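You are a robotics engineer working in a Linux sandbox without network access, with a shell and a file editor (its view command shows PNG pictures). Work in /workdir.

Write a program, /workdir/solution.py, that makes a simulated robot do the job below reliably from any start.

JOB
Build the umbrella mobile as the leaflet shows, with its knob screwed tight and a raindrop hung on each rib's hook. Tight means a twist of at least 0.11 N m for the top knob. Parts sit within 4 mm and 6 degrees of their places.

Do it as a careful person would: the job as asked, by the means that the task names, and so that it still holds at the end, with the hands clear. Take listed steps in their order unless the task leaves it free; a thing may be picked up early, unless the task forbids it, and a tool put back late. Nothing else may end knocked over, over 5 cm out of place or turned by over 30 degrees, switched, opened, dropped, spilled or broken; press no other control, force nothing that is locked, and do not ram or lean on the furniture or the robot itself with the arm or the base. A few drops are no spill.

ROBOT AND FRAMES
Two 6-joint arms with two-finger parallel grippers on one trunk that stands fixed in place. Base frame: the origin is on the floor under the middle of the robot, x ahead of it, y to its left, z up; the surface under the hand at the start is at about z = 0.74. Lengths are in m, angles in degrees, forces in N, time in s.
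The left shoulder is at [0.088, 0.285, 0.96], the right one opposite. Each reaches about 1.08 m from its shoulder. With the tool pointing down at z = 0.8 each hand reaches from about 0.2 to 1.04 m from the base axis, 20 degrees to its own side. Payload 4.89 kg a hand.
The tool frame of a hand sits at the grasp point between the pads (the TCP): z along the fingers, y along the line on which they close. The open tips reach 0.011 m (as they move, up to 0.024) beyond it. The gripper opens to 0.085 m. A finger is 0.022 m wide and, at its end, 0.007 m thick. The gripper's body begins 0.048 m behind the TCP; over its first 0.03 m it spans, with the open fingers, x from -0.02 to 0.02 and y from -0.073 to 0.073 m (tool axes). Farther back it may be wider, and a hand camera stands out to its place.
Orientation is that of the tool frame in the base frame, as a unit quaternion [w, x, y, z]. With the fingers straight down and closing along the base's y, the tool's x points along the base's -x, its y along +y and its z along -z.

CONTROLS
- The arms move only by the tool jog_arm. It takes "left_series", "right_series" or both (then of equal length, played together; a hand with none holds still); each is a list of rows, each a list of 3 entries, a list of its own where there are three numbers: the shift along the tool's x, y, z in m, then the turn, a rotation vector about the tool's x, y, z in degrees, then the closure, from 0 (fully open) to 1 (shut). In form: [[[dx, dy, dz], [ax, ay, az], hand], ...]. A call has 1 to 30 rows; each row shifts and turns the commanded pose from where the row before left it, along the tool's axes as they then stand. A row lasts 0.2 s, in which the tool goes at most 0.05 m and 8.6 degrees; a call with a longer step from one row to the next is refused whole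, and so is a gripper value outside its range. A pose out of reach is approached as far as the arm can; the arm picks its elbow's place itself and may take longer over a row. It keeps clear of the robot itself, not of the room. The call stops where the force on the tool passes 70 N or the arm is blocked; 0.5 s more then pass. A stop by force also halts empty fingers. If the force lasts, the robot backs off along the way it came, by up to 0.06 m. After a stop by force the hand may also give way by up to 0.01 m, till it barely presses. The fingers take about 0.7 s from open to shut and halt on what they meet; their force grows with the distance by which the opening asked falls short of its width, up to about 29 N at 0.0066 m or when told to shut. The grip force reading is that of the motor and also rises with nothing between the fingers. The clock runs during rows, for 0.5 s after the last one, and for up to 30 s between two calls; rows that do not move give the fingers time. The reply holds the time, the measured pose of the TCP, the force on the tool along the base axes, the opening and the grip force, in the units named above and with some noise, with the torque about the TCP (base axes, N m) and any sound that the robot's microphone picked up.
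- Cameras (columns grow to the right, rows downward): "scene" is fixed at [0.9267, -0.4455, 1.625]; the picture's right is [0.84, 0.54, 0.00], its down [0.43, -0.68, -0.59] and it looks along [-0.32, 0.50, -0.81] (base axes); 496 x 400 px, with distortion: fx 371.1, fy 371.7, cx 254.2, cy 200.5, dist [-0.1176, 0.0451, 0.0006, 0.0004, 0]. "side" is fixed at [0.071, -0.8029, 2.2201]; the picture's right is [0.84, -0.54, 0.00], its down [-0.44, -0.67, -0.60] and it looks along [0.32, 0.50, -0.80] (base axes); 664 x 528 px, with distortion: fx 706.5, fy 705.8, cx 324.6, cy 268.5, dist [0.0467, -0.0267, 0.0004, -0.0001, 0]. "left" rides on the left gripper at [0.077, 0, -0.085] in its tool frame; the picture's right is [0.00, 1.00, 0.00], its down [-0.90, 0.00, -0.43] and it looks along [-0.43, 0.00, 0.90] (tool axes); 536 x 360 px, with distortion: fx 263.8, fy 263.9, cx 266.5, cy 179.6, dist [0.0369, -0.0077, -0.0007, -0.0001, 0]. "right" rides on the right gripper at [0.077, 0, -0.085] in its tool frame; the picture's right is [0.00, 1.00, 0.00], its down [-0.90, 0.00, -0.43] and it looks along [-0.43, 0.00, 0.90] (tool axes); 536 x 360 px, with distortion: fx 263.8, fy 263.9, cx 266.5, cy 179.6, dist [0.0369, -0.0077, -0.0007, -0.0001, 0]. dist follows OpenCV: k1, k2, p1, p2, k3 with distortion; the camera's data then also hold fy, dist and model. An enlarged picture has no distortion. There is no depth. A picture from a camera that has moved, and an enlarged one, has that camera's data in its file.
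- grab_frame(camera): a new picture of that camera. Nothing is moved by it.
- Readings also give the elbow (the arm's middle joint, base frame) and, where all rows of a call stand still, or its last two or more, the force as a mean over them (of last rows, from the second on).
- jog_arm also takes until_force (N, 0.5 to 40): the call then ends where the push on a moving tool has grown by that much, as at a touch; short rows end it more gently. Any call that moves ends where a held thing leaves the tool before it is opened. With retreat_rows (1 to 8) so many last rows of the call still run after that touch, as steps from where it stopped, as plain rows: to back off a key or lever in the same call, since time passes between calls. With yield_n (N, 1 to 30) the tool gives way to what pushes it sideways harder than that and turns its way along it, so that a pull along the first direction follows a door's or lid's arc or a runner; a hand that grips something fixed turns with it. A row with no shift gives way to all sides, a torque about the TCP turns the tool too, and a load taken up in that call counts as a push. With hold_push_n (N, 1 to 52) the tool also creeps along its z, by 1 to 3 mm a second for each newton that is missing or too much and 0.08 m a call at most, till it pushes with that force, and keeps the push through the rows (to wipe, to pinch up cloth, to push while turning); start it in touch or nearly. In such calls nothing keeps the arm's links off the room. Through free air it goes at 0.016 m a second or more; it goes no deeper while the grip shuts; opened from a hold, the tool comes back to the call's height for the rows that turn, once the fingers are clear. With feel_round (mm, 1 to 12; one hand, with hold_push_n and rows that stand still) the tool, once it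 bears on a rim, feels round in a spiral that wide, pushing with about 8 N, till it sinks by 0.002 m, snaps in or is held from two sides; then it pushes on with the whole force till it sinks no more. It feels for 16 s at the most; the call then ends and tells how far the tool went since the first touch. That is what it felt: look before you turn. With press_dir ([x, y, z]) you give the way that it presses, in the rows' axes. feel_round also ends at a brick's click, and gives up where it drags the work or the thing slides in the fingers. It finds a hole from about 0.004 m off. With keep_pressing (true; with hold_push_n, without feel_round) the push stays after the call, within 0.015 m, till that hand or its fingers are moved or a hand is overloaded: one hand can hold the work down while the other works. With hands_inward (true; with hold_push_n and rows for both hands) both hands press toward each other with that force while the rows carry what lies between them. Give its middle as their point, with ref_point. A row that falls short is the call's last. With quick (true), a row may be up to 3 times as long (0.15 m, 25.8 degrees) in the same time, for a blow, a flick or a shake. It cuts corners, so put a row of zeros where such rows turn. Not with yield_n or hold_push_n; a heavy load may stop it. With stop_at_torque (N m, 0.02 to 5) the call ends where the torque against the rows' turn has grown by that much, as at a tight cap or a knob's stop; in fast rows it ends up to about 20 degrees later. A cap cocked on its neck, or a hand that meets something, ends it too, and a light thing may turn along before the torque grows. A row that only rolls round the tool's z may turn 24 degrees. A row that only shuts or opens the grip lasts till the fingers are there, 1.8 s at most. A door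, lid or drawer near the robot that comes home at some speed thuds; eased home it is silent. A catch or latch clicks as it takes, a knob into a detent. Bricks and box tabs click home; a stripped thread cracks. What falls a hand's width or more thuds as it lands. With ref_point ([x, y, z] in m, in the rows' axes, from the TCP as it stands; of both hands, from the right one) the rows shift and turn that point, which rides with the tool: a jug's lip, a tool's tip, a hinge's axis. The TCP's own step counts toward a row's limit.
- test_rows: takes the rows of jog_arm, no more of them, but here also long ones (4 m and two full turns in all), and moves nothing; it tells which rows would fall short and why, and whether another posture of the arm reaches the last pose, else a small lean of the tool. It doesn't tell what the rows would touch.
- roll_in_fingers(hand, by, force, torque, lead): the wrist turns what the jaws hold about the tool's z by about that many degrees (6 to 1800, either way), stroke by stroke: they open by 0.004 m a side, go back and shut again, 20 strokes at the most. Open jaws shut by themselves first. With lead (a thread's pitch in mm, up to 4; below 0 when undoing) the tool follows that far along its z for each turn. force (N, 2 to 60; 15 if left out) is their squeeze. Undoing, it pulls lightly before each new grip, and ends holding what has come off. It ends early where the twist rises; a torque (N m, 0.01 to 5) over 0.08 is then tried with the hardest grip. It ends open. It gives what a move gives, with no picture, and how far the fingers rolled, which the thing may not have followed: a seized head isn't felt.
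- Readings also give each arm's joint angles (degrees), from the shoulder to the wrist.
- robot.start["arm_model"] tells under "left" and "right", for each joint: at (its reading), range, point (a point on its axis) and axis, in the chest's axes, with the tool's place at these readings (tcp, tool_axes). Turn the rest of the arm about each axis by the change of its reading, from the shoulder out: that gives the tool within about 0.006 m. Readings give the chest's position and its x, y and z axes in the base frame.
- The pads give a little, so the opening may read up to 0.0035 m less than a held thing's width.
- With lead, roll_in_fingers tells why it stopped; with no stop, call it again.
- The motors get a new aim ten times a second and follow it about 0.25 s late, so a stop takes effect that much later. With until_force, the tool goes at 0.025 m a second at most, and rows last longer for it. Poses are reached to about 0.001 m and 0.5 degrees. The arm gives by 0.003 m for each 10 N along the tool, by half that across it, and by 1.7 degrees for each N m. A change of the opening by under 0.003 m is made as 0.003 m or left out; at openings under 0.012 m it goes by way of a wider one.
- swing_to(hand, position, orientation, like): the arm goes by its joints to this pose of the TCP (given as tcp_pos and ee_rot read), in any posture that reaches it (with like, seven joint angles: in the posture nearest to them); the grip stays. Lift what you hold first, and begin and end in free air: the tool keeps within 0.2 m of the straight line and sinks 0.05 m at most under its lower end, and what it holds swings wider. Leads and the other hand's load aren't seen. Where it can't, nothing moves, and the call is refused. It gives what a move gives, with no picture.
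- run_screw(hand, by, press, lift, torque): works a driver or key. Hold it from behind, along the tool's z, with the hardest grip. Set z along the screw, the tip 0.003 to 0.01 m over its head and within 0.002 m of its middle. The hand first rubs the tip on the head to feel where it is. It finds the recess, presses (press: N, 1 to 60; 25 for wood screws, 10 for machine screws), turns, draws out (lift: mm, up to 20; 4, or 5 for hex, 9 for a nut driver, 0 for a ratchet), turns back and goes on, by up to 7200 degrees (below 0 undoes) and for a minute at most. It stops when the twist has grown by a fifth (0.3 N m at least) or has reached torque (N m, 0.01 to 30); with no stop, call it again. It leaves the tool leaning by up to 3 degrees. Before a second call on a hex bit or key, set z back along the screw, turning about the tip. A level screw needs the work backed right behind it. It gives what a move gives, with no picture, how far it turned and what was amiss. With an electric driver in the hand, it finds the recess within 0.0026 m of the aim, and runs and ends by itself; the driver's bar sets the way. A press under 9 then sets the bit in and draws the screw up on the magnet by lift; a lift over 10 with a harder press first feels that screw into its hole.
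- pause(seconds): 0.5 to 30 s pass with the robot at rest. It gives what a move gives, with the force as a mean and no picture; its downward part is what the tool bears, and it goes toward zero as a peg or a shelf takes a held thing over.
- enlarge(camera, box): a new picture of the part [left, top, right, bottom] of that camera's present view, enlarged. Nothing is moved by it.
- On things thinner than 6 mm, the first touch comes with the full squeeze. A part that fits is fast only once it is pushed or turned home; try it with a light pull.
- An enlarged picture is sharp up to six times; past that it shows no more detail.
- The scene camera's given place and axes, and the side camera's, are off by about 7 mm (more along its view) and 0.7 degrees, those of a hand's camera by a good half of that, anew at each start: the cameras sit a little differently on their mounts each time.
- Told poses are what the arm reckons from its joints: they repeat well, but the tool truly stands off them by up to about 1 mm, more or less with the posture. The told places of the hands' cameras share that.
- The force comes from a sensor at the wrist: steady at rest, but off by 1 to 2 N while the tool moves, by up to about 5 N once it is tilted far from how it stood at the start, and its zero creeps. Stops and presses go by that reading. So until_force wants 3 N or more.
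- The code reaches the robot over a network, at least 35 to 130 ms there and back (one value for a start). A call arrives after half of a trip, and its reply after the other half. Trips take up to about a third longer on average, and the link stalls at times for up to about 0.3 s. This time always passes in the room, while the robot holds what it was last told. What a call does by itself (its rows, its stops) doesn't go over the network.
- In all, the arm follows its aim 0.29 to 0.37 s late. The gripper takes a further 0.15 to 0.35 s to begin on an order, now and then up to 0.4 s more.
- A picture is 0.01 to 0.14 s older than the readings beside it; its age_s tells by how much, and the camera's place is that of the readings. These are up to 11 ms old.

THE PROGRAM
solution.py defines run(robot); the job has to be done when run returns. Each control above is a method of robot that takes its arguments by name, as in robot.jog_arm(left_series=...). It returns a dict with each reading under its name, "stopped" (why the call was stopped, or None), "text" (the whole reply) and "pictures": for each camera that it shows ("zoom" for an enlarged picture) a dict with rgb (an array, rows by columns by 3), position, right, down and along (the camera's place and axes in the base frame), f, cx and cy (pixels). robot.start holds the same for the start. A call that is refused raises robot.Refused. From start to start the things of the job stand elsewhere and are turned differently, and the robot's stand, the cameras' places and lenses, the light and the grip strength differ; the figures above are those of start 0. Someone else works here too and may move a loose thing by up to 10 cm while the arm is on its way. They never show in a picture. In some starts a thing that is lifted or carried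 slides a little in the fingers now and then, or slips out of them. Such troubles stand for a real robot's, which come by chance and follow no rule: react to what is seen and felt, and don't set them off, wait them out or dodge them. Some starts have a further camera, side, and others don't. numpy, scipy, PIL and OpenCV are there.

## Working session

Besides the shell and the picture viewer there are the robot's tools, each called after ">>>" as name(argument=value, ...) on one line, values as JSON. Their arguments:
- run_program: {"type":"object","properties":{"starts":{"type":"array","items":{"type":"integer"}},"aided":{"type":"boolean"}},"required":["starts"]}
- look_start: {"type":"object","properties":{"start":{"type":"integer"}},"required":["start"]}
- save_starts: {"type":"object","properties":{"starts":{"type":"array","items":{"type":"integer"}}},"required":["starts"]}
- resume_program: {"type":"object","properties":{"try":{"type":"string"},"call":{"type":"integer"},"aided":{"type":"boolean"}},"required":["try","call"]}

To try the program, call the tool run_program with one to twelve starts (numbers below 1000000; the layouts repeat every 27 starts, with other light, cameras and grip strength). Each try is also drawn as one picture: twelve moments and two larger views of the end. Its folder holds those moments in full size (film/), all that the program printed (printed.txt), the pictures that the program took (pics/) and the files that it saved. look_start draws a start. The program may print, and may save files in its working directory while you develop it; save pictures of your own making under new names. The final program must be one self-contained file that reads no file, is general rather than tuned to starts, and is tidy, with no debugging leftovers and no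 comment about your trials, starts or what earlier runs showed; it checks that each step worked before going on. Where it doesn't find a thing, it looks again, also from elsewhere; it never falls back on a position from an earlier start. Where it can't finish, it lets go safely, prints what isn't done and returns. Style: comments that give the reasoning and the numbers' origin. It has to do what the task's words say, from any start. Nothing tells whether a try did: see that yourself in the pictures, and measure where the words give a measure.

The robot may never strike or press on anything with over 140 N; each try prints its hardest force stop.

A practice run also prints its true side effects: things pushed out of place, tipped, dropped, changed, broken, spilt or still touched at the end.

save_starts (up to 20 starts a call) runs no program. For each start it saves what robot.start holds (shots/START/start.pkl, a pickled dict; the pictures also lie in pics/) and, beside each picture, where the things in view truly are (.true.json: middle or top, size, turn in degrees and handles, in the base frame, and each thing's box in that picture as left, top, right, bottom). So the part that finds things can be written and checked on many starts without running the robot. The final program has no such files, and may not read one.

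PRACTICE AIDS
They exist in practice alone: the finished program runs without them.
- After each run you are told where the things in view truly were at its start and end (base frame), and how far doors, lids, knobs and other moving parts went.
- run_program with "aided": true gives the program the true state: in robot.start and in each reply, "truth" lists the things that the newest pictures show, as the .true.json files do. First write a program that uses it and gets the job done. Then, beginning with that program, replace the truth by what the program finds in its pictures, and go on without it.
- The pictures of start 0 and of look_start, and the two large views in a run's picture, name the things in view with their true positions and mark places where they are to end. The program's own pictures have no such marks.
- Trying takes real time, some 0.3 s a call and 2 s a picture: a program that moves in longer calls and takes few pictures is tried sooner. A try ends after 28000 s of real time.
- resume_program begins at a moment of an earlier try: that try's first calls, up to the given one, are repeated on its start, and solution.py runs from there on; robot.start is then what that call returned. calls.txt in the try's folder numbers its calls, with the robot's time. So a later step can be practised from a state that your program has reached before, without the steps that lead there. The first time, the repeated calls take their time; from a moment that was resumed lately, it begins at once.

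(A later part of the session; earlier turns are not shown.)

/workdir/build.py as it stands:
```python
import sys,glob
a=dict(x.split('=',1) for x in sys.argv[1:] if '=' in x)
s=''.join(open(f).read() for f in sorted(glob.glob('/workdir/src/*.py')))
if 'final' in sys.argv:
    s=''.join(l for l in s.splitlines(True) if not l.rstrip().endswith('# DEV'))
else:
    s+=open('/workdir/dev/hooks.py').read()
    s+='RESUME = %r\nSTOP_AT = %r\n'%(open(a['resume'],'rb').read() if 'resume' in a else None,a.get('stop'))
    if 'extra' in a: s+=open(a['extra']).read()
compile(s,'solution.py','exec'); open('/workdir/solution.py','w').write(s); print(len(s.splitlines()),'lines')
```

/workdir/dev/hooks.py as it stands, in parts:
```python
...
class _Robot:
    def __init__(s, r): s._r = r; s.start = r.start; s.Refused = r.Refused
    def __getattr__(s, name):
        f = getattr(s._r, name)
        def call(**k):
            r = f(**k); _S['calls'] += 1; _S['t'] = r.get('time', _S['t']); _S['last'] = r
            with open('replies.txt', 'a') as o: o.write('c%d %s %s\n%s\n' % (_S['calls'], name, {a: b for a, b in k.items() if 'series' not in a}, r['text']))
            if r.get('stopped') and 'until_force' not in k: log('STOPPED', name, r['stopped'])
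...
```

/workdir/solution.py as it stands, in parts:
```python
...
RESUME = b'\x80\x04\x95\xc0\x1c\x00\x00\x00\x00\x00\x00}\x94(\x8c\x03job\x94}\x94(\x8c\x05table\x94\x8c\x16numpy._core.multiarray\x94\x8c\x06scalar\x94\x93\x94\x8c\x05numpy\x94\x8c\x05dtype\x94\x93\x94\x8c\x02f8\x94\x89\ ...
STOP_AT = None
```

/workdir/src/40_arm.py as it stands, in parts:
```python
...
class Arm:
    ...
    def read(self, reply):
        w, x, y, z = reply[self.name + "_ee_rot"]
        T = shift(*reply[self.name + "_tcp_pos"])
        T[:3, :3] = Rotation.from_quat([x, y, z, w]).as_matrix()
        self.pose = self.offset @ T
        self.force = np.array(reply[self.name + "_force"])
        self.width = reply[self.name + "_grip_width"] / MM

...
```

```bash
cd /workdir && cat src/50_job.py
```

```text
# ---------------------------------------------------------------------------
# The job.
# ---------------------------------------------------------------------------

@dataclass
class Part:
    name: str
    kind: str
    model: object
    holder: str          # "tray" or "rack"
    store: np.ndarray    # its pose in the holder
    site: np.ndarray     # its pose in the base, once built in
    grip: np.ndarray     # the tool's pose on it
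    width: float         # between the pads, mm
    depth: float         # how far it goes in, mm
    period: int          # a turn after which it looks the same
    held: np.ndarray = None


MAST_FOOT, HUB_TOP = -9.5, 140
TRAVEL = 0.31


def kit():
    parts = []
    for i, slot in enumerate(DUCK_SLOTS):
        parts.append(Part(f"duck {i + 1}", "duck", DUCK, "tray", at(68.5, -82 + 46 * i), at(*slot),
                          at(z=32) @ DOWN, 4, 11.5, 360))
    for i, slot in enumerate(SPLASH_SLOTS):
        parts.append(Part(f"splash {i + 1}", "splash", SPLASH, "tray", at(68.5, 9.5 + 46 * i), at(*slot),
                          at(z=32) @ DOWN, 4, 11.5, 180))
    across = turn(z=90) @ DOWN
    parts.append(Part("mast", "mast", MAST, "tray", at(-66, 79, -12.5), at(z=MAST_FOOT), at(z=158) @ across, 10, 23.5, 60))
    parts.append(Part("hub", "hub", HUB, "tray", at(-52, -68, 24), at(z=HUB_TOP), at(z=10) @ across, 56, 78, 60))
    for i in range(6):
        parts.append(Part(f"rib {i + 1}", "rib", RIB, "rack", at(-25.2, -90 + 36 * i, 35) @ turn(y=3.4),
                          at(z=HUB_TOP) @ turn(z=60 * i), at(27, 0, 35) @ DOWN, 4, 16, 360))
    parts.append(Part("cap", "cap", CAP, "tray", at(-43.4, 17.4), at(z=HUB_TOP + 30), at(z=23.5) @ DOWN, 44, 24, 15))
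    parts.append(Part("knob", "knob", KNOB, "tray", at(0.7, 79.7), at(z=HUB_TOP + 41), at(z=27.5) @ DOWN, 25, 13, 15))
    for i in range(6):
        parts.append(Part(f"drop {i + 1}", "drop", DROP, "rack", at(-78.2, -90 + 36 * i, 0.3),
                          at(z=HUB_TOP) @ turn(z=60 * i) @ at(103.5, 0, -59) @ turn(z=90), at(z=71) @ DOWN, 4, 0, 180))
    return parts


class Job:
    def __init__(self, robot):
        self.robot = robot
        self.left, self.right = Arm(robot, "left"), Arm(robot, "right")
        self.table = TABLE
        self.where = {}
        self.todo, self.done = kit(), []

    @property
    def high(self):
        return self.table + TRAVEL

    def hands(self, part):
        """The hand on the holder's side works; the other one watches."""
        return (self.right, self.left) if part.holder == "tray" else (self.left, self.right)

    # -- Finding things -----------------------------------------------------

    def find(self, arm, name):
        patches, outline, height = {"base": (BASE_PATCHES, BASE_TOP, BASE_HEIGHT),
                                    "tray": (TRAY_PATCHES, TRAY, TRAY_HEIGHT),
                                    "rack": (RACK_PATCHES, RACK, RACK_HEIGHT)}[name]
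        y = 0.04 * arm.side if name == "base" else 0.2 * arm.side
        for x in (0.7, 0.5, 0.9):
            spot = np.array([x, y, self.table])
            arm.travel(sighting(spot, 0.52, 0, 70), self.high)
            view = arm.look()
            T, score = search(view, patches, self.table + height * MM, spot, 0.45, 0.004, range(0, 360, 5))
            T, share = refit([view], [outline], T, (9, 9, 9, 0, 0, 4), (12, 6, 3, 2))
            log("find", name, x, score, share, P(T))  # DEV
            if share.min() > 0.5:
                self.where[name] = at_height(T, self.table + height * MM)
                return
        raise Trouble(f"the {name} is not to be seen")

    def calibrate(self, arm):
        """Finds how the camera sits on the hand, from views of the base. Returns the base's pose."""
        base = self.where["base"]
        p, middle = place(base), arm.heading(base @ DOWN)
        views = []

        def view_from(*goals):
            arm.move(*goals)
            views.append(arm.look(carry(base, BASE_TOP.points), 20))

        for aside in (-0.03, 0.13):
            view_from(upright(p + [-0.03, aside * arm.side, 0.3], middle) @ DOWN)
        low = [arm.eased(upright(p + [0, 0, 0.13], middle) @ DOWN) @ turn(z=a) for a in (0, 100, -100)]
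        view_from(at_height(low[0], self.high), low[0])
        view_from(low[1])
        view_from(low[2])
        # The shut fingertips, 24.5 mm beyond the TCP, find the height of the base's top.
        arm.closure = 1.0
        spot = upright(p + [-0.04, 0.02 * arm.side, 0.0245], middle) @ DOWN
        arm.move(raised(spot, 50), raised(spot, 15))
        if not arm.feel(raised(spot, -12), 4, 2):
            raise Trouble("the base is not where it was seen")
        base = at_height(base, carry(arm.pose, [0, 0, 0.0245])[2])
        arm.closure = 0.0
        view_from(at_height(arm.aim, self.high), sighting(p, 0.44, -80 * arm.side, 40))

        # The three low views differ by a roll of the wrist alone and agree exactly. The others
        # are taken in other postures, and each may be off by a fraction of a millimetre.
        def poses(x):
            slack = [x[10:13], x[13:16], *np.zeros((3, 3)), x[16:19]]
            scale = np.diag([1 + x[19] / 100] * 3 + [1])
            return [inv(view.told @ nudge(x[:6])) @ at(*s) @ base @ nudge([*x[6:9], 0, 0, x[9]]) @ scale
                    for view, s in zip(views, slack)]

        x, shares = fit([(view, BASE_TOP) for view in views], poses,
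                        [5, 5, 8, 0.6, 0.6, 0.6, 10, 10, 0.2, 3] + [0.3] * 9 + [0.3], (12, 8, 4, 2, 1, 1))
        arm.mount = nudge(x[:6])
        log("calibrate", arm.name, base[2, 3] * 1000 - 762, x, shares)  # DEV
        return base @ nudge([*x[6:9], 0, 0, x[9]])

    def room_for_base(self, p):
        """The gap (mm) that the base, standing at p, leaves to the tray and the rack."""
        rim = carry(shift(*p - place(self.where["base"])) @ self.where["base"], BASE_TOP.points)
        return min(np.linalg.norm(np.maximum(np.abs(carry(inv(self.where[name]), rim)[:, :2]) - board.points.max(0)[:2], 0),
                                  axis=1).min() for name, board in (("tray", TRAY), ("rack", RACK))) / MM

    def draw_base_near(self):
        """Sets the base nearer if the hands could not reach all round the finished mobile."""
        def within_reach(p):
            return all(arm.reaches(upright(p + [*0.135 * unit(p[:2] - arm.shoulder[:2]), 0.17], 0) @ DOWN)
                       for arm in (self.left, self.right))

        now = place(self.where["base"])
        if within_reach(now):
            return
        spots = [now + [x, y, 0] for x in np.arange(-0.3, 0, 0.01) for y in np.arange(-0.1, 0.1, 0.01)]
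        spots = [p for p in spots if within_reach(p + [0.01, 0, 0])
                 and all(self.room_for_base(q) > 6 for q in np.linspace(now, p, 6)[1:])]
        if not spots:
            raise Trouble("there is no room for the base within reach")
        goal = min(spots, key=lambda p: np.linalg.norm(p - now) / MM + 3 * max(0, 35 - self.room_for_base(p)))
        arm = self.left
        # The collar has twelve flats, 33 mm across; the fingertips stay 2 mm over the base's top.
        grip = min((self.where["base"] @ at(z=25.5) @ turn(z=a) @ DOWN for a in range(15, 360, 30)),
                   key=lambda T: abs(arm.roll(T)))
        arm.closure = 1 - 60 / 85
        arm.travel(raised(grip, 70), self.high)
        self.follow(arm, "base")
        grip = shift(*place(self.where["base"]) - now) @ grip
        way = goal - place(self.where["base"])
        arm.move(raised(grip, 25))
        arm.feel(grip, 6, 5)
        arm.set_fingers(0)
        log("collar", arm.width, way)  # DEV
        arm.move(raised(grip, 4), shift(*way) @ raised(grip, 4), stride=12)
        log("base weight", arm.force)  # DEV
        arm.feel(shift(*way) @ raised(grip, -1), 6, 1.5)
        arm.set_fingers(60)
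        self.where["base"] = shift(*way) @ self.where["base"]
        arm.move(raised(arm.aim, 90))
        self.follow(arm, "base")
        arm.move(at_height(arm.aim, self.high))

    def survey(self):
        self.find(self.left, "rack")
        self.find(self.right, "tray")
        self.find(self.left, "base")
        self.draw_base_near()
        base = self.where["base"] = self.calibrate(self.left)
        self.watch(self.left, place(base) + [0, 0, 0.06])
        self.right.offset = shift(*(place(base) - place(self.calibrate(self.right))))
        self.right.aim, self.right.pose = self.right.offset @ self.right.aim, self.right.offset @ self.right.pose
        self.table = base[2, 3] - BASE_HEIGHT * MM
        for name, height in (("tray", TRAY_HEIGHT), ("rack", RACK_HEIGHT)):
            self.where[name] = at_height(self.where[name], self.table + height * MM)
        log("base", P(base), "offset", P(self.right.offset))  # DEV

    def watch(self, arm, point):
        goal = sighting(point, 0.39, -80 * arm.side, 33)
        if np.linalg.norm(place(goal) - place(arm.aim)) > 0.01:
            near = np.linalg.norm((place(goal) - place(arm.aim))[:2]) < 0.08
            arm.move(goal) if near else arm.travel(goal, self.high)

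    def follow(self, arm, name):
        outline = {"base": BASE_TOP, "tray": TRAY, "rack": RACK}[name]
        T = self.where[name]
        new, share = refit([arm.look(carry(T, outline.points))], [outline], T, (5, 5, 0.5, 0, 0, 3), (8, 4, 2, 1))
        log("follow", name, as_nudge(inv(T) @ new), share)  # DEV
        self.where[name] = at_height(new, T[2, 3])

    # -- Handling -------------------------------------------------------------

    def awkwardness(self, arm, T, at_base):
        """Grows as the wrist nears its stop and as hand or camera near the mast or the ribs."""
        kinds = {part.kind for part in self.done}
        posts = []
        if "mast" not in kinds and self.todo[0].kind != "mast":
            posts.append((self.where["tray"] @ at(-66, 79), 8))
        if "mast" in kinds and not at_base:
            posts.append((self.where["base"], 122 if "rib" in kinds else 32))
        cost = (abs(arm.roll(T)) / 165) ** 2 + 100 * (abs(arm.roll(T)) > 165) + 50 * (not arm.reaches(raised(T, 30)))
        for post, radius in posts:
            for x, y, r in ((0, 50, 25), (0, -50, 25), (77, 0, 32)):
                gap = np.linalg.norm((place(T @ at(x, y)) - place(post))[:2]) / MM - r - radius
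                cost += max(0, (40 - gap) / 15) ** 2
        return cost

    def best_site(self, arm, part, held):
        sites = [part.site @ turn(z=a) for a in range(0, 360, part.period)]
        costs = [self.awkwardness(arm, self.where["base"] @ site @ inv(held), True) for site in sites]
        return sites[np.argmin(costs)], min(costs)

    def pick(self, part):
        arm, _ = self.hands(part)
        grips = [turn(z=a) @ part.grip for a in range(0, 360, min(part.period, 180))]
        if part.width == 4:
            grips = [part.grip, part.grip @ turn(z=180)]
        if part.kind == "mast":
            grips = [turn(z=a) @ part.grip @ at(z=19) @ turn(y=p) @ at(z=-19) for p in (0, 12, -12, 22, -22) for a in range(0, 360, 60)]
        store = self.where[part.holder] @ part.store
        grip = min(grips, key=lambda g: self.awkwardness(arm, store @ g, False) + self.best_site(arm, part, inv(g))[1]
                   + 3 * (part.kind == "rib" and g[0, 0] > 0) + 200 * (1 + g[2, 2]))
        arm.closure = float(1 - min(part.width + 17, 85) / 85)
        arm.travel(raised(store @ grip, 70), self.high)
        self.follow(arm, part.holder)
        store = self.where[part.holder] @ part.store
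        arm.trim(raised(store @ grip, 40))
        if arm.feel(shift(*place(arm.aim) - place(arm.pose)) @ store @ grip, 6, 5):
            raise Trouble(f"the fingers met something over the {part.name}")
        arm.set_fingers(0)
        log("gripped", part.name, arm.width, arm.force, as_nudge(inv(store @ grip) @ arm.pose))  # DEV
        if abs(arm.width - part.width) > 2.5:
            raise Trouble(f"the {part.name} is not between the fingers")
        error = as_nudge(inv(store @ grip) @ arm.pose)
        part.held = inv(grip @ nudge(error * [1, 0, 1, 0, 1, 0]))
        arm.move(raised(arm.aim, 35), stride=10)

    def inspect(self, part, tool):
        """Shows the part to the other hand's camera, to see how it really sits in the fingers."""
        arm, other = self.hands(part)
        middle = carry(tool @ part.held, part.model.points.mean(0))
        self.watch(other, np.r_[place(self.where["base"])[:2], middle[2]])
        facing = wrap(yaw_of(tool) - (bearing(middle - place(other.pose @ CAMERA)) + 90), 180)
        pivot = shift(*place(self.where["base"])) if part.kind == "rib" else shift(*place(tool))
        for a in (np.clip(facing, -30, 30) - facing + k for k in (0, 180, -180)):
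            show = pivot @ turn(z=a) @ inv(pivot) @ tool
            if abs(arm.roll(tool) + a) < 165:
                break
        arm.travel(show, self.high)
        points = carry(arm.pose @ part.held, part.model.points)
        views = [] if part.kind == "hub" else [other.look(points, 15)]
        if part.width > 4:
            views.append(arm.look(points, 10))
        spread = (4, 0.3 * (part.width > 4), 4, 0.5 * (part.width > 4), 4, 0)
        x, shares = fit([(v, part.model) for v in views],
                        lambda x: [inv(v.pose) @ arm.pose @ nudge(x) @ part.held for v in views],
                        np.maximum(spread, 0.01), (6, 3, 1.5, 0.8))
        log("inspect", part.name, x, shares)  # DEV
        part.held = nudge(x) @ part.held

    def sight_top(self, arm, tool, model, height):
        """Where the mast's axis is at this height: it leans by a degree or so within its socket's play."""
        nominal = self.where["base"] @ at(z=height)
        over = place(nominal) - place(tool @ CAMERA)
        arm.move(at_height(shift(*over) @ tool, self.high))
        view = arm.look(carry(nominal, model.points), 12)
        T, share = refit([view], [model], nominal, (3, 3, 0.3, 0, 0, 2), (6, 4, 2, 1, 0.6))
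        x = as_nudge(inv(nominal) @ T)
        log("top", x, share)  # DEV
        return x[:2] / height, x[5]

    def look_round(self, part):  # DEV
        arm, other = self.hands(part)  # DEV
        T = self.where["base"] @ part.site  # DEV
        other.look(carry(T, part.model.points), 30)  # DEV
        arm.look(carry(T, part.model.points), 30)  # DEV

    def insert(self, part):
        arm, other = self.hands(part)
        site, _ = self.best_site(arm, part, part.held)
        goal = self.where["base"] @ site @ inv(part.held)
        if part.kind in ("rib", "cap", "knob"):
            self.inspect(part, at_height(goal, self.high))
            lean, yaw = self.sight_top(arm, goal, *((CAP, HUB_TOP + 30.5) if part.kind == "knob" else (HUB, HUB_TOP)))
            site = at(*lean * (HUB_TOP + (0 if part.kind == "rib" else 54))) @ turn(z=yaw) @ site
            arm.move(at_height(self.where["base"] @ site @ inv(part.held), self.high))
        else:
            lift = {"mast": 60}.get(part.kind, part.depth + 25)
            self.inspect(part, raised(goal, lift))
            arm.move(raised(self.where["base"] @ site @ inv(part.held), lift))
            self.follow(arm, "base")
        goal = self.where["base"] @ site @ inv(part.held)
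        arm.trim(raised(goal, part.depth + 4), place(part.held))
        self.look_round(part)  # DEV
        for force in (6, 12):
            arm.feel(shift(z=goal[2, 3] - 0.006 - arm.aim[2, 3]) @ arm.aim, force)
            log("felt", part.name, force, as_nudge(inv(goal) @ arm.pose), arm.force)  # DEV
            if arm.pose[2, 3] - goal[2, 3] < 1.5 * MM:
                break
        self.look_round(part)  # DEV
        if part.kind == "knob":
            for _ in range(4):
                reply = self.robot.roll_in_fingers(hand=arm.name, by=1800, force=20, torque=0.16, lead=1.25)
                arm.read(reply)
                arm.aim = arm.pose
                log(reply["text"])  # DEV
                self.follow(other, "base")
                if reply["stopped"]:
                    break
        elif arm.pose[2, 3] - goal[2, 3] > 3 * MM:
            raise Trouble(f"the {part.name} is not home")
        arm.set_fingers(part.width + 10)
        arm.move(raised(arm.aim, 70), stride=20)
        self.look_round(part)  # DEV

    def hang(self, part):
        arm, other = self.hands(part)
        site, _ = self.best_site(arm, part, part.held)
        rib = self.where["base"] @ part.site @ turn(z=-90) @ at(-103.5, 0, 59)
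        out = rib[:3, 0]
        goal = self.where["base"] @ site @ inv(part.held)
        self.inspect(part, raised(goal, 75))
        arm.move(shift(*out * 0.022) @ raised(goal, 75), shift(*out * 0.022) @ raised(goal, 7))
        views = [a.look(carry(rib, RIB.points)) for a in (arm, other)]
        new, shares = refit(views, [RIB], rib, (2, 2, 2, 0.5, 2, 3))
        log("rib", as_nudge(inv(rib) @ new), shares)  # DEV
        goal = shift(*(place(new @ at(103.5, 0, -21)) - place(rib @ at(103.5, 0, -21)))) @ self.where["base"] @ site @ inv(part.held)
        arm.trim(shift(*out * 0.022) @ raised(goal, 7))
        touched = arm.feel(raised(goal, 7), 3)
        log("slid on", touched, arm.force)  # DEV
        arm.move(raised(goal, 0.8), stride=3)
        self.look_round(part)  # DEV
        arm.set_fingers(10)
        arm.move(raised(arm.aim, 50), stride=10)
        self.look_round(part)  # DEV

    def build(self):
        if not self.where:
            self.survey()
            first = -bearing(carry(inv(self.where["base"]), self.left.shoulder * [1, 0.68, 1]))
            for part in self.todo:
                if part.kind in ("rib", "drop"):
                    part.site = turn(z=-60 * round(first / 60)) @ part.site
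        while self.todo:
            checkpoint(self)  # DEV
            part = self.todo[0]
            arm, other = self.hands(part)
            if self.done and self.done[-1].holder != part.holder:
                self.watch(other, place(self.where["base"]) + [0, 0, 0.22])
            self.pick(part)
            self.hang(part) if part.kind == "drop" else self.insert(part)
            self.done.append(self.todo.pop(0))


def run(robot):
    job = Job(robot)
    restore(job)  # DEV
    try:
        job.build()
    except Trouble as trouble:
        print("Not done:", ", ".join(part.name for part in job.todo), "-", trouble)
```

```bash
cd /workdir && cat dev/show.py dev/rep.py dev/tools.py && ls runs && ls runs/010_start8 | head -100 && tail -40 runs/010_start8/log.txt
```

```text
exec(open('/workdir/dev/tools.py').read())
PARTS={p.name:p for p in kit()}
def q(run,n):
    d=glob.glob('/workdir/runs/%s'%run.replace(':','_start').zfill(0))[0]; f=d+'/q%03d'%int(n); v=load(f); j=json.load(open(f+'.json'))
    v.j=j; v.where={k:np.array(T) for k,T in j['where'].items()}; v.part=PARTS.get(j['part']); v.held=None if j['held'] is None else np.array(j['held'])
    v.worker=v.tool if v.part is None or (j['arm']=='right')==(v.part.holder=='tray') else v.other
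    v.name='%s q%d %s %s %s'%(run,int(n),j['arm'][0],j['by'],j['part']); return v
if __name__=='__main__' and len(sys.argv)>3:
    cols,ov=int(sys.argv[1]),sys.argv[2]; ims=[]; run=None
    for a in sys.argv[3:]:
        if ':' in a: run=a; continue
        for n in (range(int(a.split('-')[0]),int(a.split('-')[1])+1) if '-' in a else [a]):
            v=q(run,n); it=[]
            if 'w' in ov: it+=[(v.where[k],m) for k,m in (('base',BASE_TOP),('tray',TRAY),('rack',RACK)) if k in v.where]
            if 'h' in ov and v.held is not None: it+=[(v.worker@v.held,v.part.model)]
            ims.append(overlay(v,it,float(os.environ.get('S',1))))
    tile(ims,cols)
import sys,re,glob
run,arm=sys.argv[1],sys.argv[2]; a,b=map(int,sys.argv[3].split('-'))
t=open('/workdir/runs/%s/replies.txt'%run.replace(':','_start')).read()
for blk in re.split(r'(?m)^(?=c\d+ )',t):
    m=re.match(r'c(\d+) ',blk)
    if not m or not a<=int(m.group(1))<=b or ' enlarge ' in blk.splitlines()[0]: continue
    out=[]
    for l in blk.splitlines():
        if re.match(r'(left|right)_(elbow|joint|finger_f)|chest|(left|right) joints allow',l): continue
        if re.match(r'(left|right)_',l):
            if l.startswith(arm): out.append(l.split(': ')[1].replace(' ',''))
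        else: out.append(l[:260].replace('the force on the tool changed by as much as was asked; the commanded pose now lies on the row\'s line, as far along as the tool got','TOUCH').replace('time: ','t'))
    print(' '.join(out))
import json,glob,os,sys
from PIL import Image
for _f in sorted(glob.glob('/workdir/src/[0-5]*.py')): exec(open(_f).read())
np.set_printoptions(precision=3,suppress=True,linewidth=170)
def load(path,mount=np.eye(4)):
    d=json.load(open(path+'.json')); d['rgb']=np.array(Image.open(path+'.png').convert('RGB'))
    if 'dist' in d:
        K=np.array([[d['f'],0,d['cx']],[0,d['fy'],d['cy']],[0,0,1]]); K2=K.copy(); K2[1,1]=d['f']
        d['rgb']=cv2.undistort(d['rgb'],K,np.array(d['dist'],float),None,K2)
    v=View(d,np.eye(4),mount)
    if 'pose' in d: v.pose=np.array(d['pose']); v.tool=np.array(d['tool']); v.other=np.array(d['other'])
    v.raw=d['rgb']; v.name=os.path.basename(path); return v
def rect(view,T,x0,x1,y0,y1,ppm,grid=5,label=10):
    """picture of plane (x,y) of frame T, mm ranges; y up"""
    xs=x0+(np.arange(int((x1-x0)*ppm))+.5)/ppm; ys=y1-(np.arange(int((y1-y0)*ppm))+.5)/ppm
    X,Y=np.meshgrid(xs,ys); P=carry(T,np.stack([X,Y,0*X],-1)*MM)
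    im=cv2.remap(view.raw,view.project(P).astype(np.float32),None,cv2.INTER_CUBIC)
    if grid:
        for gx in np.arange(np.ceil(x0/grid)*grid,x1,grid):
            for gy in np.arange(np.ceil(y0/grid)*grid,y1,grid):
                cv2.circle(im,(int((gx-x0)*ppm),int((y1-gy)*ppm)),1,(255,255,255) if (gx%label or gy%label) else (0,255,255),-1)
            if gx%label==0: cv2.putText(im,'%d'%gx,(int((gx-x0)*ppm)-8,12),0,0.4,(255,0,255),1)
        for gy in np.arange(np.ceil(y0/label)*label,y1,label): cv2.putText(im,'%d'%gy,(0,int((y1-gy)*ppm)+4),0,0.4,(255,0,255),1)
    return im
def tile(ims,cols,out='/workdir/v/a.png'):
    w=max(i.shape[1] for i in ims); h=max(i.shape[0] for i in ims); rows=(len(ims)+cols-1)//cols
    W=np.zeros((h*rows,w*cols,3),np.uint8)
    for k,i in enumerate(ims): W[(k//cols)*h:(k//cols)*h+i.shape[0],(k%cols)*w:(k%cols)*w+i.shape[1]]=i
    Image.fromarray(W).save(out)
def overlay(view,items,s=1.0,rot=True):
    im=cv2.resize(view.raw,None,fx=s,fy=s,interpolation=cv2.INTER_CUBIC)
    for T,m in items:
        Tc=inv(view.pose)@T; o=m.seen_from(place(inv(Tc)))
        for u in view.pixels(carry(Tc,o.points)):
            u=(u+.5)*s-.5
            if abs(u).max()<1e4: cv2.circle(im,(int(u[0]*16),int(u[1]*16)),12,(255,0,255),-1,cv2.LINE_AA,4)
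    im=im[::-1,::-1].copy() if rot else im
    cv2.putText(im,view.name,(3,12),0,0.45,(255,255,0),1)
    return im
002_start0
003_start0
004_start0
005_start0
006_start0
007_start0
007_start1
007_start2
008_start0
008_start1
008_start7
009_start0
009_start8
010_start0
010_start6
010_start8
011_start8
calls.txt
film
film.png
log.txt
pics
printed.txt
q001.json
q001.png
q002.json
q002.png
q003.json
q003.png
q004.json
q004.png
q005.json
q005.png
q006.json
q006.png
q007.json
q007.png
q008.json
q008.png
q009.json
q009.png
q010.json
q010.png
q011.json
q011.png
q012.json
q012.png
q013.json
q013.png
q014.json
q014.png
q015.json
q015.png
q016.json
q016.png
q017.json
q017.png
q018.json
q018.png
q019.json
q019.png
q020.json
q020.png
q021.json
q021.png
q022.json
q022.png
q023.json
q023.png
q024.json
q024.png
q025.json
q025.png
q026.json
q026.png
q027.json
q027.png
q028.json
q028.png
q029.json
q029.png
q030.json
q030.png
q031.json
q031.png
q032.json
q032.png
q033.json
q033.png
q034.json
q034.png
q035.json
q035.png
q036.json
q036.png
q037.json
q037.png
q038.json
q038.png
q039.json
q039.png
q040.json
q040.png
q041.json
q041.png
q042.json
q042.png
q043.json
q043.png
q044.json
q044.png
q045.json
q045.png
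q046.json
q046.png
q047.json
q047.png
c96 p37 t175 inspect splash 1 [ 0.23  0.   -0.24  0.   -0.1  -0.  ] [0.56]
c98 p38 t176 follow base [-0.07 -0.31  0.06  0.    0.    0.04] [[0.55]]
c102 p40 t181 felt splash 1 6 [ 0.04 -0.44 -0.24 -0.12 -0.28 -0.09] [ 0.6 -1.3  1.3]
c108 p44 t185 == checkpoint splash 2
c110 p45 t191 follow tray [ 0.04 -0.01  0.26  0.    0.    0.  ] [[0.65]]
c113 p45 t197 gripped splash 2 4 [-0.1 -0.1  0.4] [-0.31 -0.23 -0.12  0.06 -0.09 -0.14]
c116 p46 t205 inspect splash 2 [-0.29  0.   -0.01  0.   -0.5  -0.  ] [0.53]
c118 p47 t207 follow base [ 0.04 -0.19 -0.18  0.    0.    0.07] [[0.45]]
c123 p49 t213 felt splash 2 6 [-0.68 -0.36  0.08  0.35 -0.07 -0.14] [-0.3 -0.4  0.3]
c129 p53 t217 == checkpoint mast
c131 p54 t222 follow tray [-0.19 -0.09  0.21  0.    0.   -0.01] [[0.4]]
c135 p54 t230 gripped mast 10.1 [-0.7  0.1  0.2] [ 0.06 -0.54  0.57  0.04 -0.38 -0.06]
c140 p56 t238 inspect mast [-0.4   0.79  0.17  0.16 -0.29 -0.  ] [0.68 0.8 ]
c142 p57 t240 follow base [ 0.23 -0.18 -0.13  0.    0.   -0.05] [[0.6]]
c147 p59 t247 felt mast 6 [-0.23  0.45  0.95  0.17 -0.3   0.07] [-0.6 -0.3  1.6]
c153 p63 t251 == checkpoint hub
c155 p64 t256 follow tray [ 0.22 -0.06  0.19  0.    0.   -0.02] [[0.48]]
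c159 p64 t264 gripped hub 56 [ 0.2 -0.8  0.6] [ 0.03 -0.49 -0.12  0.18 -0.18  0.04]
c164 p66 t272 inspect hub [ 0.12  0.7  -0.45 -0.18  0.07 -0.  ] [0.2  0.71]
c166 p67 t274 follow base [-0.06  0.03 -0.21  0.    0.    0.02] [[0.67]]
c171 p69 t284 felt hub 6 [-1.2   0.05  0.1  -0.03 -0.18 -0.23] [-0.6 -1.1  2.2]
c177 p73 t288 == checkpoint rib 1
c180 p74 t297 follow rack [-1.89 -0.2   0.43  0.    0.   -0.37] [[0.44]]
c184 p74 t305 gripped rib 1 4 [0.1 0.  0.3] [-0.22  0.44 -0.34  0.19 -0.08  0.12]
c188 p75 t314 inspect rib 1 [-0.29 -0.   -0.42  0.   -0.46  0.  ] [0.86]
c190 p76 t316 follow base [ 0.08  0.31 -0.02  0.    0.    0.04] [[0.67]]
c194 p78 t321 felt rib 1 6 [ 0.77  0.01 -0.54  0.01  0.07 -0.02] [-0.1 -0.1  1.5]
c200 p82 t325 == checkpoint rib 2
c202 p83 t332 follow rack [-0.35  0.01  0.4   0.    0.   -0.02] [[0.36]]
c205 p83 t338 gripped rib 2 4 [-0.2  0.   0.2] [ 0.03 -0.18 -0.02  0.15  0.08 -0.  ]
c208 p84 t346 inspect rib 2 [-0.6  -0.   -0.54  0.   -0.35 -0.  ] [0.83]
c210 p85 t348 follow base [ 0.2  -0.   -0.18  0.    0.   -0.12] [[0.67]]
c214 p87 t353 felt rib 2 6 [-0.21  0.31 -0.57  0.04 -0.02  0.05] [ 0.2 -0.1  1.5]
c220 p91 t357 == checkpoint rib 3
c222 p92 t362 follow rack [ 0.28  0.02  0.39  0.    0.   -0.03] [[0.39]]
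c225 p92 t368 gripped rib 3 4 [0.2 0.  0. ] [-0.32  0.33  0.46  0.05  0.14  0.22]
c228 p93 t375 inspect rib 3 [-0.03  0.   -0.09 -0.   -0.3   0.  ] [0.86]
c230 p94 t377 follow base [-0.53  0.3  -0.22  0.    0.    0.11] [[0.6]]
c235 p96 t382 felt rib 3 6 [ -0.24   0.64 -16.41   0.18  -0.15   0.06] [0.5 0.  0.9]
c236 p96 t384 felt rib 3 12 [ -1.     0.37 -16.41   0.08  -0.09   0.06] [0.7 0.5 1.3]
```

View /workdir/start0/pics/000_scene.png

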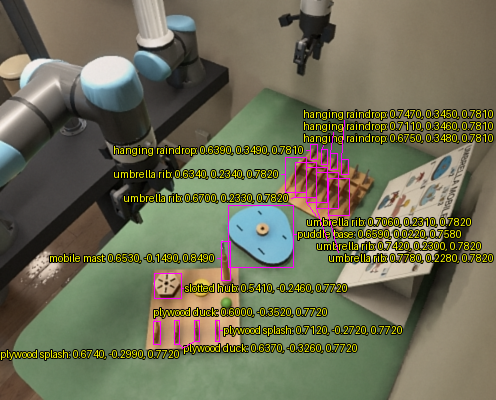

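```bash
cd /workdir && python3 - <<'E'
s=open('dev/hooks.py').read()
s=s.replace("""    def __init__(s, r): s._r = r; s.start = r.start; s.Refused = r.Refused
""","""    def __init__(s, r):
        s._r = r; s.start = r.start; s.Refused = r.Refused
        if RESUME:
            s.start = dict(pictures={k: dict(f=1, cx=1, cy=1, rgb=np.zeros((2, 2, 3))) for k in ('left', 'right')})
            for k in ('left', 'right'): s.start.update({k + '_ee_rot': [0, 0, 1, 0], k + '_tcp_pos': [0, 0, 0], k + '_force': [0, 0, 0], k + '_grip_width': 0})
""")
open('dev/hooks.py','w').write(s)
E
python3 build.py resume=runs/010_start8/state_220.pkl
```

```text
991 lines
```

>>> resume_program(try="010_start8", call=220)

```text
start 8: the program ran to its end; ended at 956 s after 277 calls; force stops 0; side effects: none; picture: runs/012_start8/film.png
truly, at the start (base frame, m): puddle base middle [0.764, 0.067, 0.758], turned 177.0 degrees; plywood duck middle [0.756, -0.214, 0.772], turned -112.0 degrees; plywood duck middle [0.799, -0.231, 0.772], turned -112.0 degrees; plywood splash middle [0.842, -0.248, 0.772], turned -112.0 degrees; plywood splash middle [0.885, -0.264, 0.772], turned -112.0 degrees; mobile mast middle [0.957, -0.149, 0.849], turned -112.0 degrees; slotted hub middle [0.814, -0.107, 0.772], turned -112.0 degrees; umbrella rib middle [0.674, 0.267, 0.782], turned -60.0 degrees; hanging raindrop middle [0.616, 0.366, 0.781], turned -60.0 degrees; umbrella rib middle [0.705, 0.285, 0.782], turned -60.0 degrees; hanging raindrop middle [0.647, 0.385, 0.781], turned -60.0 degrees; umbrella rib middle [0.736, 0.303, 0.782], turned -60.0 degrees; hanging raindrop middle [0.678, 0.403, 0.781], turned -60.0 degrees; umbrella rib middle [0.767, 0.321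, 0.782], turned -60.0 degrees; hanging raindrop middle [0.709, 0.421, 0.781], turned -60.0 degrees; umbrella rib middle [0.798, 0.339, 0.782], turned -60.0 degrees
truly, at the end (base frame, m): puddle base middle [0.664, 0.013, 0.758], turned 176.0 degrees; plywood duck middle [0.627, 0.062, 0.774], turned 176.0 degrees; plywood duck middle [0.721, 0.055, 0.774], turned 176.0 degrees; plywood splash middle [0.616, -0.014, 0.774], turned 176.0 degrees; plywood splash middle [0.72, -0.021, 0.774], turned 176.0 degrees; mobile mast middle [0.671, 0.016, 0.853], turned -124.0 degrees; slotted hub middle [0.671, 0.016, 0.89], turned -124.0 degrees; umbrella rib middle [0.609, 0.02, 0.904], turned 176.0 degrees; hanging raindrop middle [0.567, 0.023, 0.876], turned -93.0 degrees; umbrella rib middle [0.636, -0.036, 0.904], turned -124.0 degrees; hanging raindrop middle [0.613, -0.07, 0.876], turned -34.0 degrees; umbrella rib middle [0.697, -0.04, 0.904], turned -65.0 degrees; hanging raindrop middle [0.715, -0.078, 0.876], turned 26.0 degrees; umbrella rib middle [0.733, 0.011, 0.905], turned -5.0 degrees; hanging raindrop middle [0.774, 0.008, 0.877], turned -94.0 degrees; umbrella rib middle [0.706, 0.067, 0.905], turned 56.0 degrees
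```

```bash
cd /workdir && cat runs/012_start8/printed.txt; cut -c1-260 runs/012_start8/log.txt
```

```text
c220 p91 t357 == checkpoint rib 3
c222 p92 t362 follow rack [ 0.19 -0.15  0.27  0.    0.   -0.03] [[0.39]]
c225 p92 t368 gripped rib 3 4 [-0.2 -0.1 -0.2] [-0.37  0.05  0.26  0.05  0.14  0.22]
c229 p93 t376 inspect rib 3 [-0.23  0.   -0.27 -0.   -0.31  0.  ] [0.84]
c231 p94 t378 top [2.29 1.37 0.32 0.   0.   0.27] [[0.55]]
c236 p96 t385 felt rib 3 6 [ 0.31  0.29 -0.38  0.24 -0.06  0.38] [0.1 0.5 1. ]
c242 p100 t389 == checkpoint rib 4
c244 p101 t394 follow rack [-0.08 -0.    0.38  0.    0.   -0.01] [[0.39]]
c247 p101 t400 gripped rib 4 4 [ 0.3  0.4 -0.2] [-0.09 -0.03  0.37  0.04 -0.12  0.06]
c250 p102 t407 inspect rib 4 [-0.19  0.   -0.62 -0.   -0.27 -0.  ] [0.8]
c252 p103 t409 top [ 1.81  1.97  0.35  0.    0.   -0.02] [[0.51]]
c257 p105 t415 felt rib 4 6 [-0.46 -0.29 -1.05  0.13  0.3   0.42] [0.6 0.5 0.9]
c263 p109 t419 == checkpoint rib 5
c265 p110 t425 follow rack [-0.13  0.12  0.27  0.    0.   -0.01] [[0.42]]
c269 p110 t432 gripped rib 5 4 [ 2.2  1.5 -0.2] [-0.36 -0.4   0.76  0.15  0.08  0.21]
c272 p111 t439 inspect rib 5 [-0.39  0.   -0.78 -0.   -0.43 -0.  ] [0.77]
c274 p112 t442 top [ 0.89  2.27  0.31  0.    0.   -0.28] [[0.53]]
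c280 p114 t450 felt rib 5 6 [-0.11  0.05 -1.09  0.03  0.16  0.03] [0.3 0.3 1.3]
c286 p118 t454 == checkpoint rib 6
c288 p119 t460 follow rack [ 0.   -0.21  0.14  0.    0.   -0.04] [[0.43]]
c292 p119 t467 gripped rib 6 4 [-0.1  0.5  0.3] [-0.38  0.22 -0.35  0.04 -0.12  0.16]
c295 p120 t474 inspect rib 6 [-0.02  0.   -0.63 -0.   -0.53  0.  ] [0.9]
c297 p121 t480 top [ 0.68  2.15  0.52  0.    0.   -0.  ] [[0.55]]
c303 p123 t488 felt rib 6 6 [ 0.11 -0.62 -1.04  0.04  0.1   0.11] [0.  0.4 1.5]
c309 p127 t492 == checkpoint cap
c313 p128 t506 follow tray [ 0.12 -0.01  0.22  0.    0.   -0.03] [[0.63]]
c317 p128 t513 gripped cap 42 [-0.4 -0.7  0.4] [ 0.14 -0.53 -1.02 -0.2  -0.47 -0.2 ]
c322 p130 t522 inspect cap [ 0.07  0.38 -1.39 -0.11 -2.65 -0.  ] [0.27 0.67]
c324 p131 t524 top [-0.27  0.04  0.36  0.    0.    0.33] [[0.56]]
c330 p133 t532 felt cap 6 [-0.62 -0.19 -1.42  0.16 -0.34 -0.08] [-0.1 -0.6  1.2]
c336 p137 t536 == checkpoint knob
c338 p138 t542 follow tray [ 0.12  0.2   0.13  0.    0.   -0.12] [[0.5]]
c342 p138 t549 gripped knob 25.3 [0.3 0.3 0.3] [ 0.05  0.43  0.68 -0.09 -0.35 -0.1 ]
c346 p140 t556 inspect knob [-2.36  0.45  1.08 -0.42 10.09  0.  ] [0.11 0.44]
c348 p141 t558 top [ 0.13  0.28  1.18  0.    0.   -0.11] [[0.88]]
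c354 p143 t565 felt knob 6 [-1.35 -0.3  -9.37  0.08 -0.17 -0.06] [ 0.  -0.4  0.8]
c355 p143 t567 felt knob 12 [-1.83 -0.03 -8.78 -0.09 -0.46 -0.07] [ 0.5 -0.1  0.6]
c358 p145 t638 time: 637.9left_tcp_pos: [0.6326, 0.2311, 1.213]left_ee_rot: [0.207, 0.619, 0.737, -0.175]left_force: [-0.7, 0.5, 1.0]left_mean force: [-0.54, 0.57, 0.96]left_wrist_torque: [-0.01, -0.05, 0.03]left_grip_width: 0.0141left_finger_force: 0.0left_jo
c359 p146 t638 follow base [-0.95  0.52  0.25  0.    0.    0.08] [[0.55]]
c360 p146 t706 time: 705.8left_tcp_pos: [0.6326, 0.2311, 1.213]left_ee_rot: [0.207, 0.619, 0.737, -0.175]left_force: [-0.6, 0.6, 1.3]left_mean force: [-0.52, 0.67, 1.17]left_wrist_torque: [0.0, -0.03, 0.02]left_grip_width: 0.0141left_finger_force: 0.2left_join
c361 p147 t706 follow base [-0.36  0.8   0.23  0.    0.   -0.59] [[0.57]]
c362 p147 t743 STOPPED roll_in_fingers the twist at the wrist rose to the torque asked for
c362 p147 t743 time: 742.7left_tcp_pos: [0.6326, 0.2311, 1.213]left_ee_rot: [0.207, 0.619, 0.737, -0.175]left_force: [-1.1, 0.8, 1.1]left_mean force: [-0.77, 0.71, 1.05]left_wrist_torque: [-0.04, -0.09, 0.06]left_grip_width: 0.0141left_finger_force: 0.1left_jo
c363 p148 t743 follow base [-0.19  0.31  0.28  0.    0.   -0.27] [[0.56]]
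c367 p150 t746 == checkpoint drop 1
c370 p151 t755 follow rack [ 1.5  -0.03  0.48  0.    0.    0.05] [[0.52]]
c374 p151 t763 gripped drop 1 4 [-0.8  0.9  0.3] [-0.46 -0.51  0.04  0.06  0.1   0.15]
c378 p152 t771 inspect drop 1 [ 0.54  0.   -0.6   0.   -0.08  0.  ] [0.76]
c381 p154 t774 rib [ 0.71 -0.63  0.53 -0.16 -0.23 -0.64] [[0.78] [0.76]]
c383 p154 t779 slid on False [-0.8  1.2 -0.1]
c390 p158 t785 == checkpoint drop 2
c392 p159 t791 follow rack [ 0.15 -0.12  0.48  0.    0.    0.  ] [[0.42]]
c396 p159 t798 gripped drop 2 4 [-0.6  1.   0. ] [ 0.64 -0.49 -0.66  0.06  0.1  -0.04]
c399 p160 t805 inspect drop 2 [ 0.92 -0.   -0.4  -0.   -0.09 -0.  ] [0.75]
c402 p162 t808 rib [ 0.48 -1.    0.16  0.3   0.24 -0.17] [[0.81] [0.48]]
c404 p162 t812 slid on False [-0.6  0.   0.2]
c411 p166 t818 == checkpoint drop 3
c413 p167 t824 follow rack [-0.02 -0.37  0.31  0.    0.    0.01] [[0.44]]
c417 p167 t832 gripped drop 3 4 [-0.6  0.9  0.2] [ 0.14 -0.11  0.34  0.    0.    0.07]
c420 p168 t839 inspect drop 3 [ 0.92 -0.   -0.68 -0.    0.01  0.  ] [0.75]
c423 p170 t842 rib [-0.23 -0.48 -0.06  0.4  -0.09 -1.39] [[0.81] [0.54]]
c426 p170 t848 slid on False [-0.7  0.8  0.3]
c433 p174 t854 == checkpoint drop 4
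c435 p175 t860 follow rack [0.08 0.37 0.35 0.   0.   0.03] [[0.47]]
c439 p175 t867 gripped drop 4 4 [-0.6  0.7  0.5] [ 0.7   0.24  0.74 -0.1   0.06  0.  ]
c442 p176 t875 inspect drop 4 [ 1.22 -0.   -0.89 -0.   -0.03 -0.  ] [0.76]
c445 p178 t878 rib [-1.25 -0.95  0.53  0.5  -0.59 -0.84] [[0.75] [0.75]]
c448 p178 t883 slid on False [-0.1  1.   0.3]
c455 p182 t890 == checkpoint drop 5
c457 p183 t895 follow rack [-0.69 -0.12 -0.53  0.    0.   -0.48] [[0.35]]
c461 p183 t903 gripped drop 5 4 [-1.   0.1  0.4] [-0.57 -0.01  0.44  0.1  -0.06 -0.22]
c464 p184 t910 inspect drop 5 [ 0.83 -0.   -0.55 -0.    0.06 -0.  ] [0.75]
c467 p186 t912 rib [-1.33 -0.1   0.26  0.5  -1.47 -0.43] [[0.74] [0.48]]
c469 p186 t916 slid on False [-0.6  0.9  0.4]
c476 p190 t923 == checkpoint drop 6
c478 p191 t928 follow rack [ 0.8  -0.02  0.27  0.    0.    0.47] [[0.52]]
c482 p191 t936 gripped drop 6 4 [-0.2  1.   0.6] [-0.18 -0.31 -0.06 -0.06 -0.1  -0.07]
c485 p192 t943 inspect drop 6 [ 1.21 -0.   -0.45 -0.    0.04  0.  ] [0.77]
c488 p194 t945 rib [-0.89  0.96  0.64 -1.24 -1.23 -0.13] [[0.74] [0.53]]
c490 p194 t950 slid on False [-0.6  1.1  0.1]
```

View /workdir/runs/012_start8/film.png

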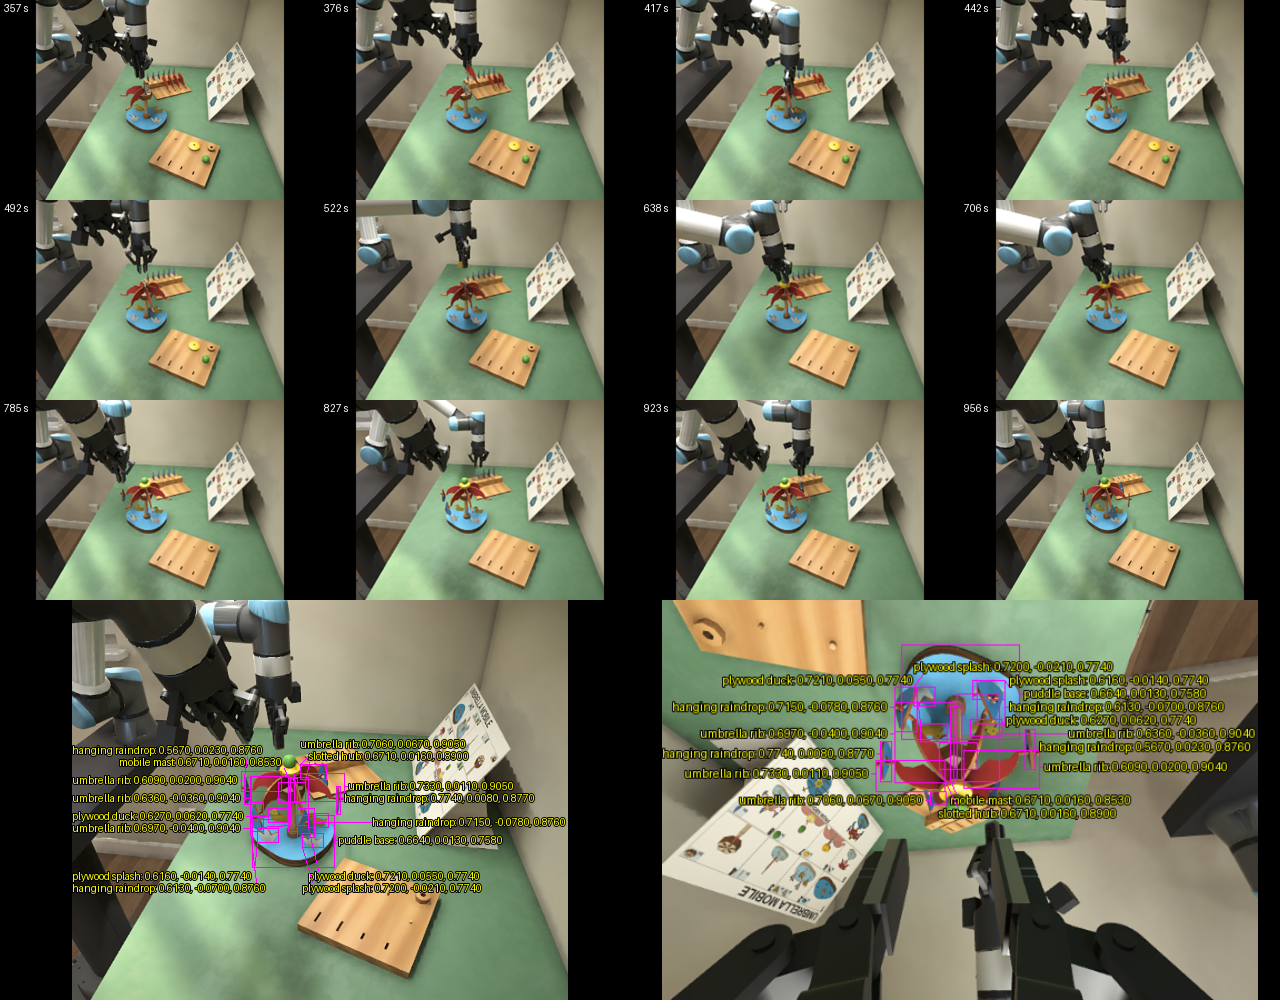

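```bash
cd /workdir && python3 dev/rep.py 012:8 right 338-367 | cut -c1-700; python3 dev/show.py 4 h 012:8 129-150
```

```text
c339 jog_arm {} t543.3 [0.9331,-0.2102,0.8281] [0.003,-0.072,0.997,0.001] [-0.8,-0.6,0.9] [-0.19,-0.41,0.57] [0.1,-0.14,0.02] 0.042
c340 jog_arm {} t544.7 [0.9331,-0.2102,0.8282] [0.003,-0.072,0.997,0.001] [-0.8,-0.7,0.8] [-0.64,-0.54,0.99] [0.11,-0.13,0.03] 0.042
c341 jog_arm {'until_force': 6} t547.2 [0.9324,-0.2104,0.787] [0.003,-0.072,0.997,0.001] [-0.1,0.4,0.1] [-0.07,-0.02,0.02] 0.042
c342 jog_arm {} t549.2 [0.9324,-0.2103,0.787] [0.003,-0.072,0.997,0.001] [0.3,0.3,0.3] [0.1,0.39,0.26] [-0.05,0.03,0.01] 0.0253
c343 jog_arm {} t551.2 [0.9317,-0.2104,0.8222] [0.003,-0.072,0.997,0.001] [0.4,-0.1,0.3] [0.12,-0.09,0.07] [-0.01,0.05,0.02] 0.0253
c344 jog_arm {} t556.0 [0.6689,0.0172,1.0495] [0.007,-0.23,0.973,0.001] [0.0,-0.3,0.2] [-0.34,-0.11,-0.16] [0.04,-0.01,0.01] 0.0253
c347 jog_arm {} t558.1 [0.7384,0.0534,1.0497] [0.007,-0.231,0.973,0.001] [-0.4,-0.4,0.2] [0.12,-0.17,0.65] [0.04,-0.06,0.01] 0.0253
c349 jog_arm {} t560.0 [0.6682,0.0163,1.0493] [0.092,-0.23,0.969,0.017] [-0.9,0.1,-0.6] [-0.47,-0.45,-0.75] [0.0,-0.12,0.02] 0.0253
c350 jog_arm {} t561.5 [0.6689,0.0162,0.9879] [0.092,-0.23,0.969,0.017] [-0.1,0.0,-0.2] [-0.11,0.0,-0.3] [-0.02,-0.01,0.02] 0.0253
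c351 jog_arm {} t562.9 [0.6689,0.0162,0.9879] [0.092,-0.23,0.969,0.017] [-0.1,0.0,-0.1] [-0.3,0.07,0.04] [0.0,0.0,0.01] 0.0253
c354 jog_arm {'until_force': 6} t565.2 [0.6684,0.0161,0.9801] [0.091,-0.23,0.969,0.017] [0.0,-0.4,0.8] [0.0,0.1,0.04] 0.0249 stopped in row 6 (right hand): TOUCH
c355 jog_arm {'until_force': 12} t566.9 [0.6688,0.0166,0.9796] [0.093,-0.23,0.968,0.019] [0.5,-0.1,0.6] [0.01,0.09,0.02] 0.0249 stopped in row 5 (right hand): TOUCH
c358 roll_in_fingers {'hand': 'right', 'by': 1800, 'force': 20, 'torque': 0.16, 'lead': 1.25} t637.9 [0.6615,0.0139,0.9756] [0.007,0.877,0.471,0.092] [0.0,-0.4,-0.3] [0.76,0.12,-0.25] [0.06,0.01,0.02] 0.0372 fingers rolled: 1050.0 strokes: 7
c360 roll_in_fingers {'hand': 'right', 'by': 1800, 'force': 20, 'torque': 0.16, 'lead': 1.25} t705.8 [0.6614,0.013,0.9746] [0.007,0.881,0.461,0.102] [-0.1,0.8,-0.3] [0.58,0.81,-0.16] [-0.1,-0.01,-0.01] 0.038 fingers rolled: 900.0 strokes: 6
c362 roll_in_fingers {'hand': 'right', 'by': 1800, 'force': 20, 'torque': 0.16, 'lead': 1.25} t742.7 [0.6615,0.0117,0.9739] [0.093,-0.01,0.995,0.031] [0.2,0.1,-1.1] [0.2,0.18,-1.1] [0.0,0.02,0.0] 0.038 fingers rolled: 206.0 strokes: 4 stopped: the twist at the wrist rose to the torque asked for
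c364 jog_arm {} t744.2 [0.6615,0.0117,0.9739] [0.093,-0.01,0.995,0.031] [0.3,0.2,-1.2] [0.17,0.08,-0.99] [0.0,0.03,0.0] 0.0348
c365 jog_arm {} t746.2 [0.6615,0.0109,1.0439] [0.093,-0.01,0.995,0.031] [-0.6,-0.1,-0.6] [-0.61,-0.1,-0.23] [0.02,-0.09,0.0] 0.0348
```

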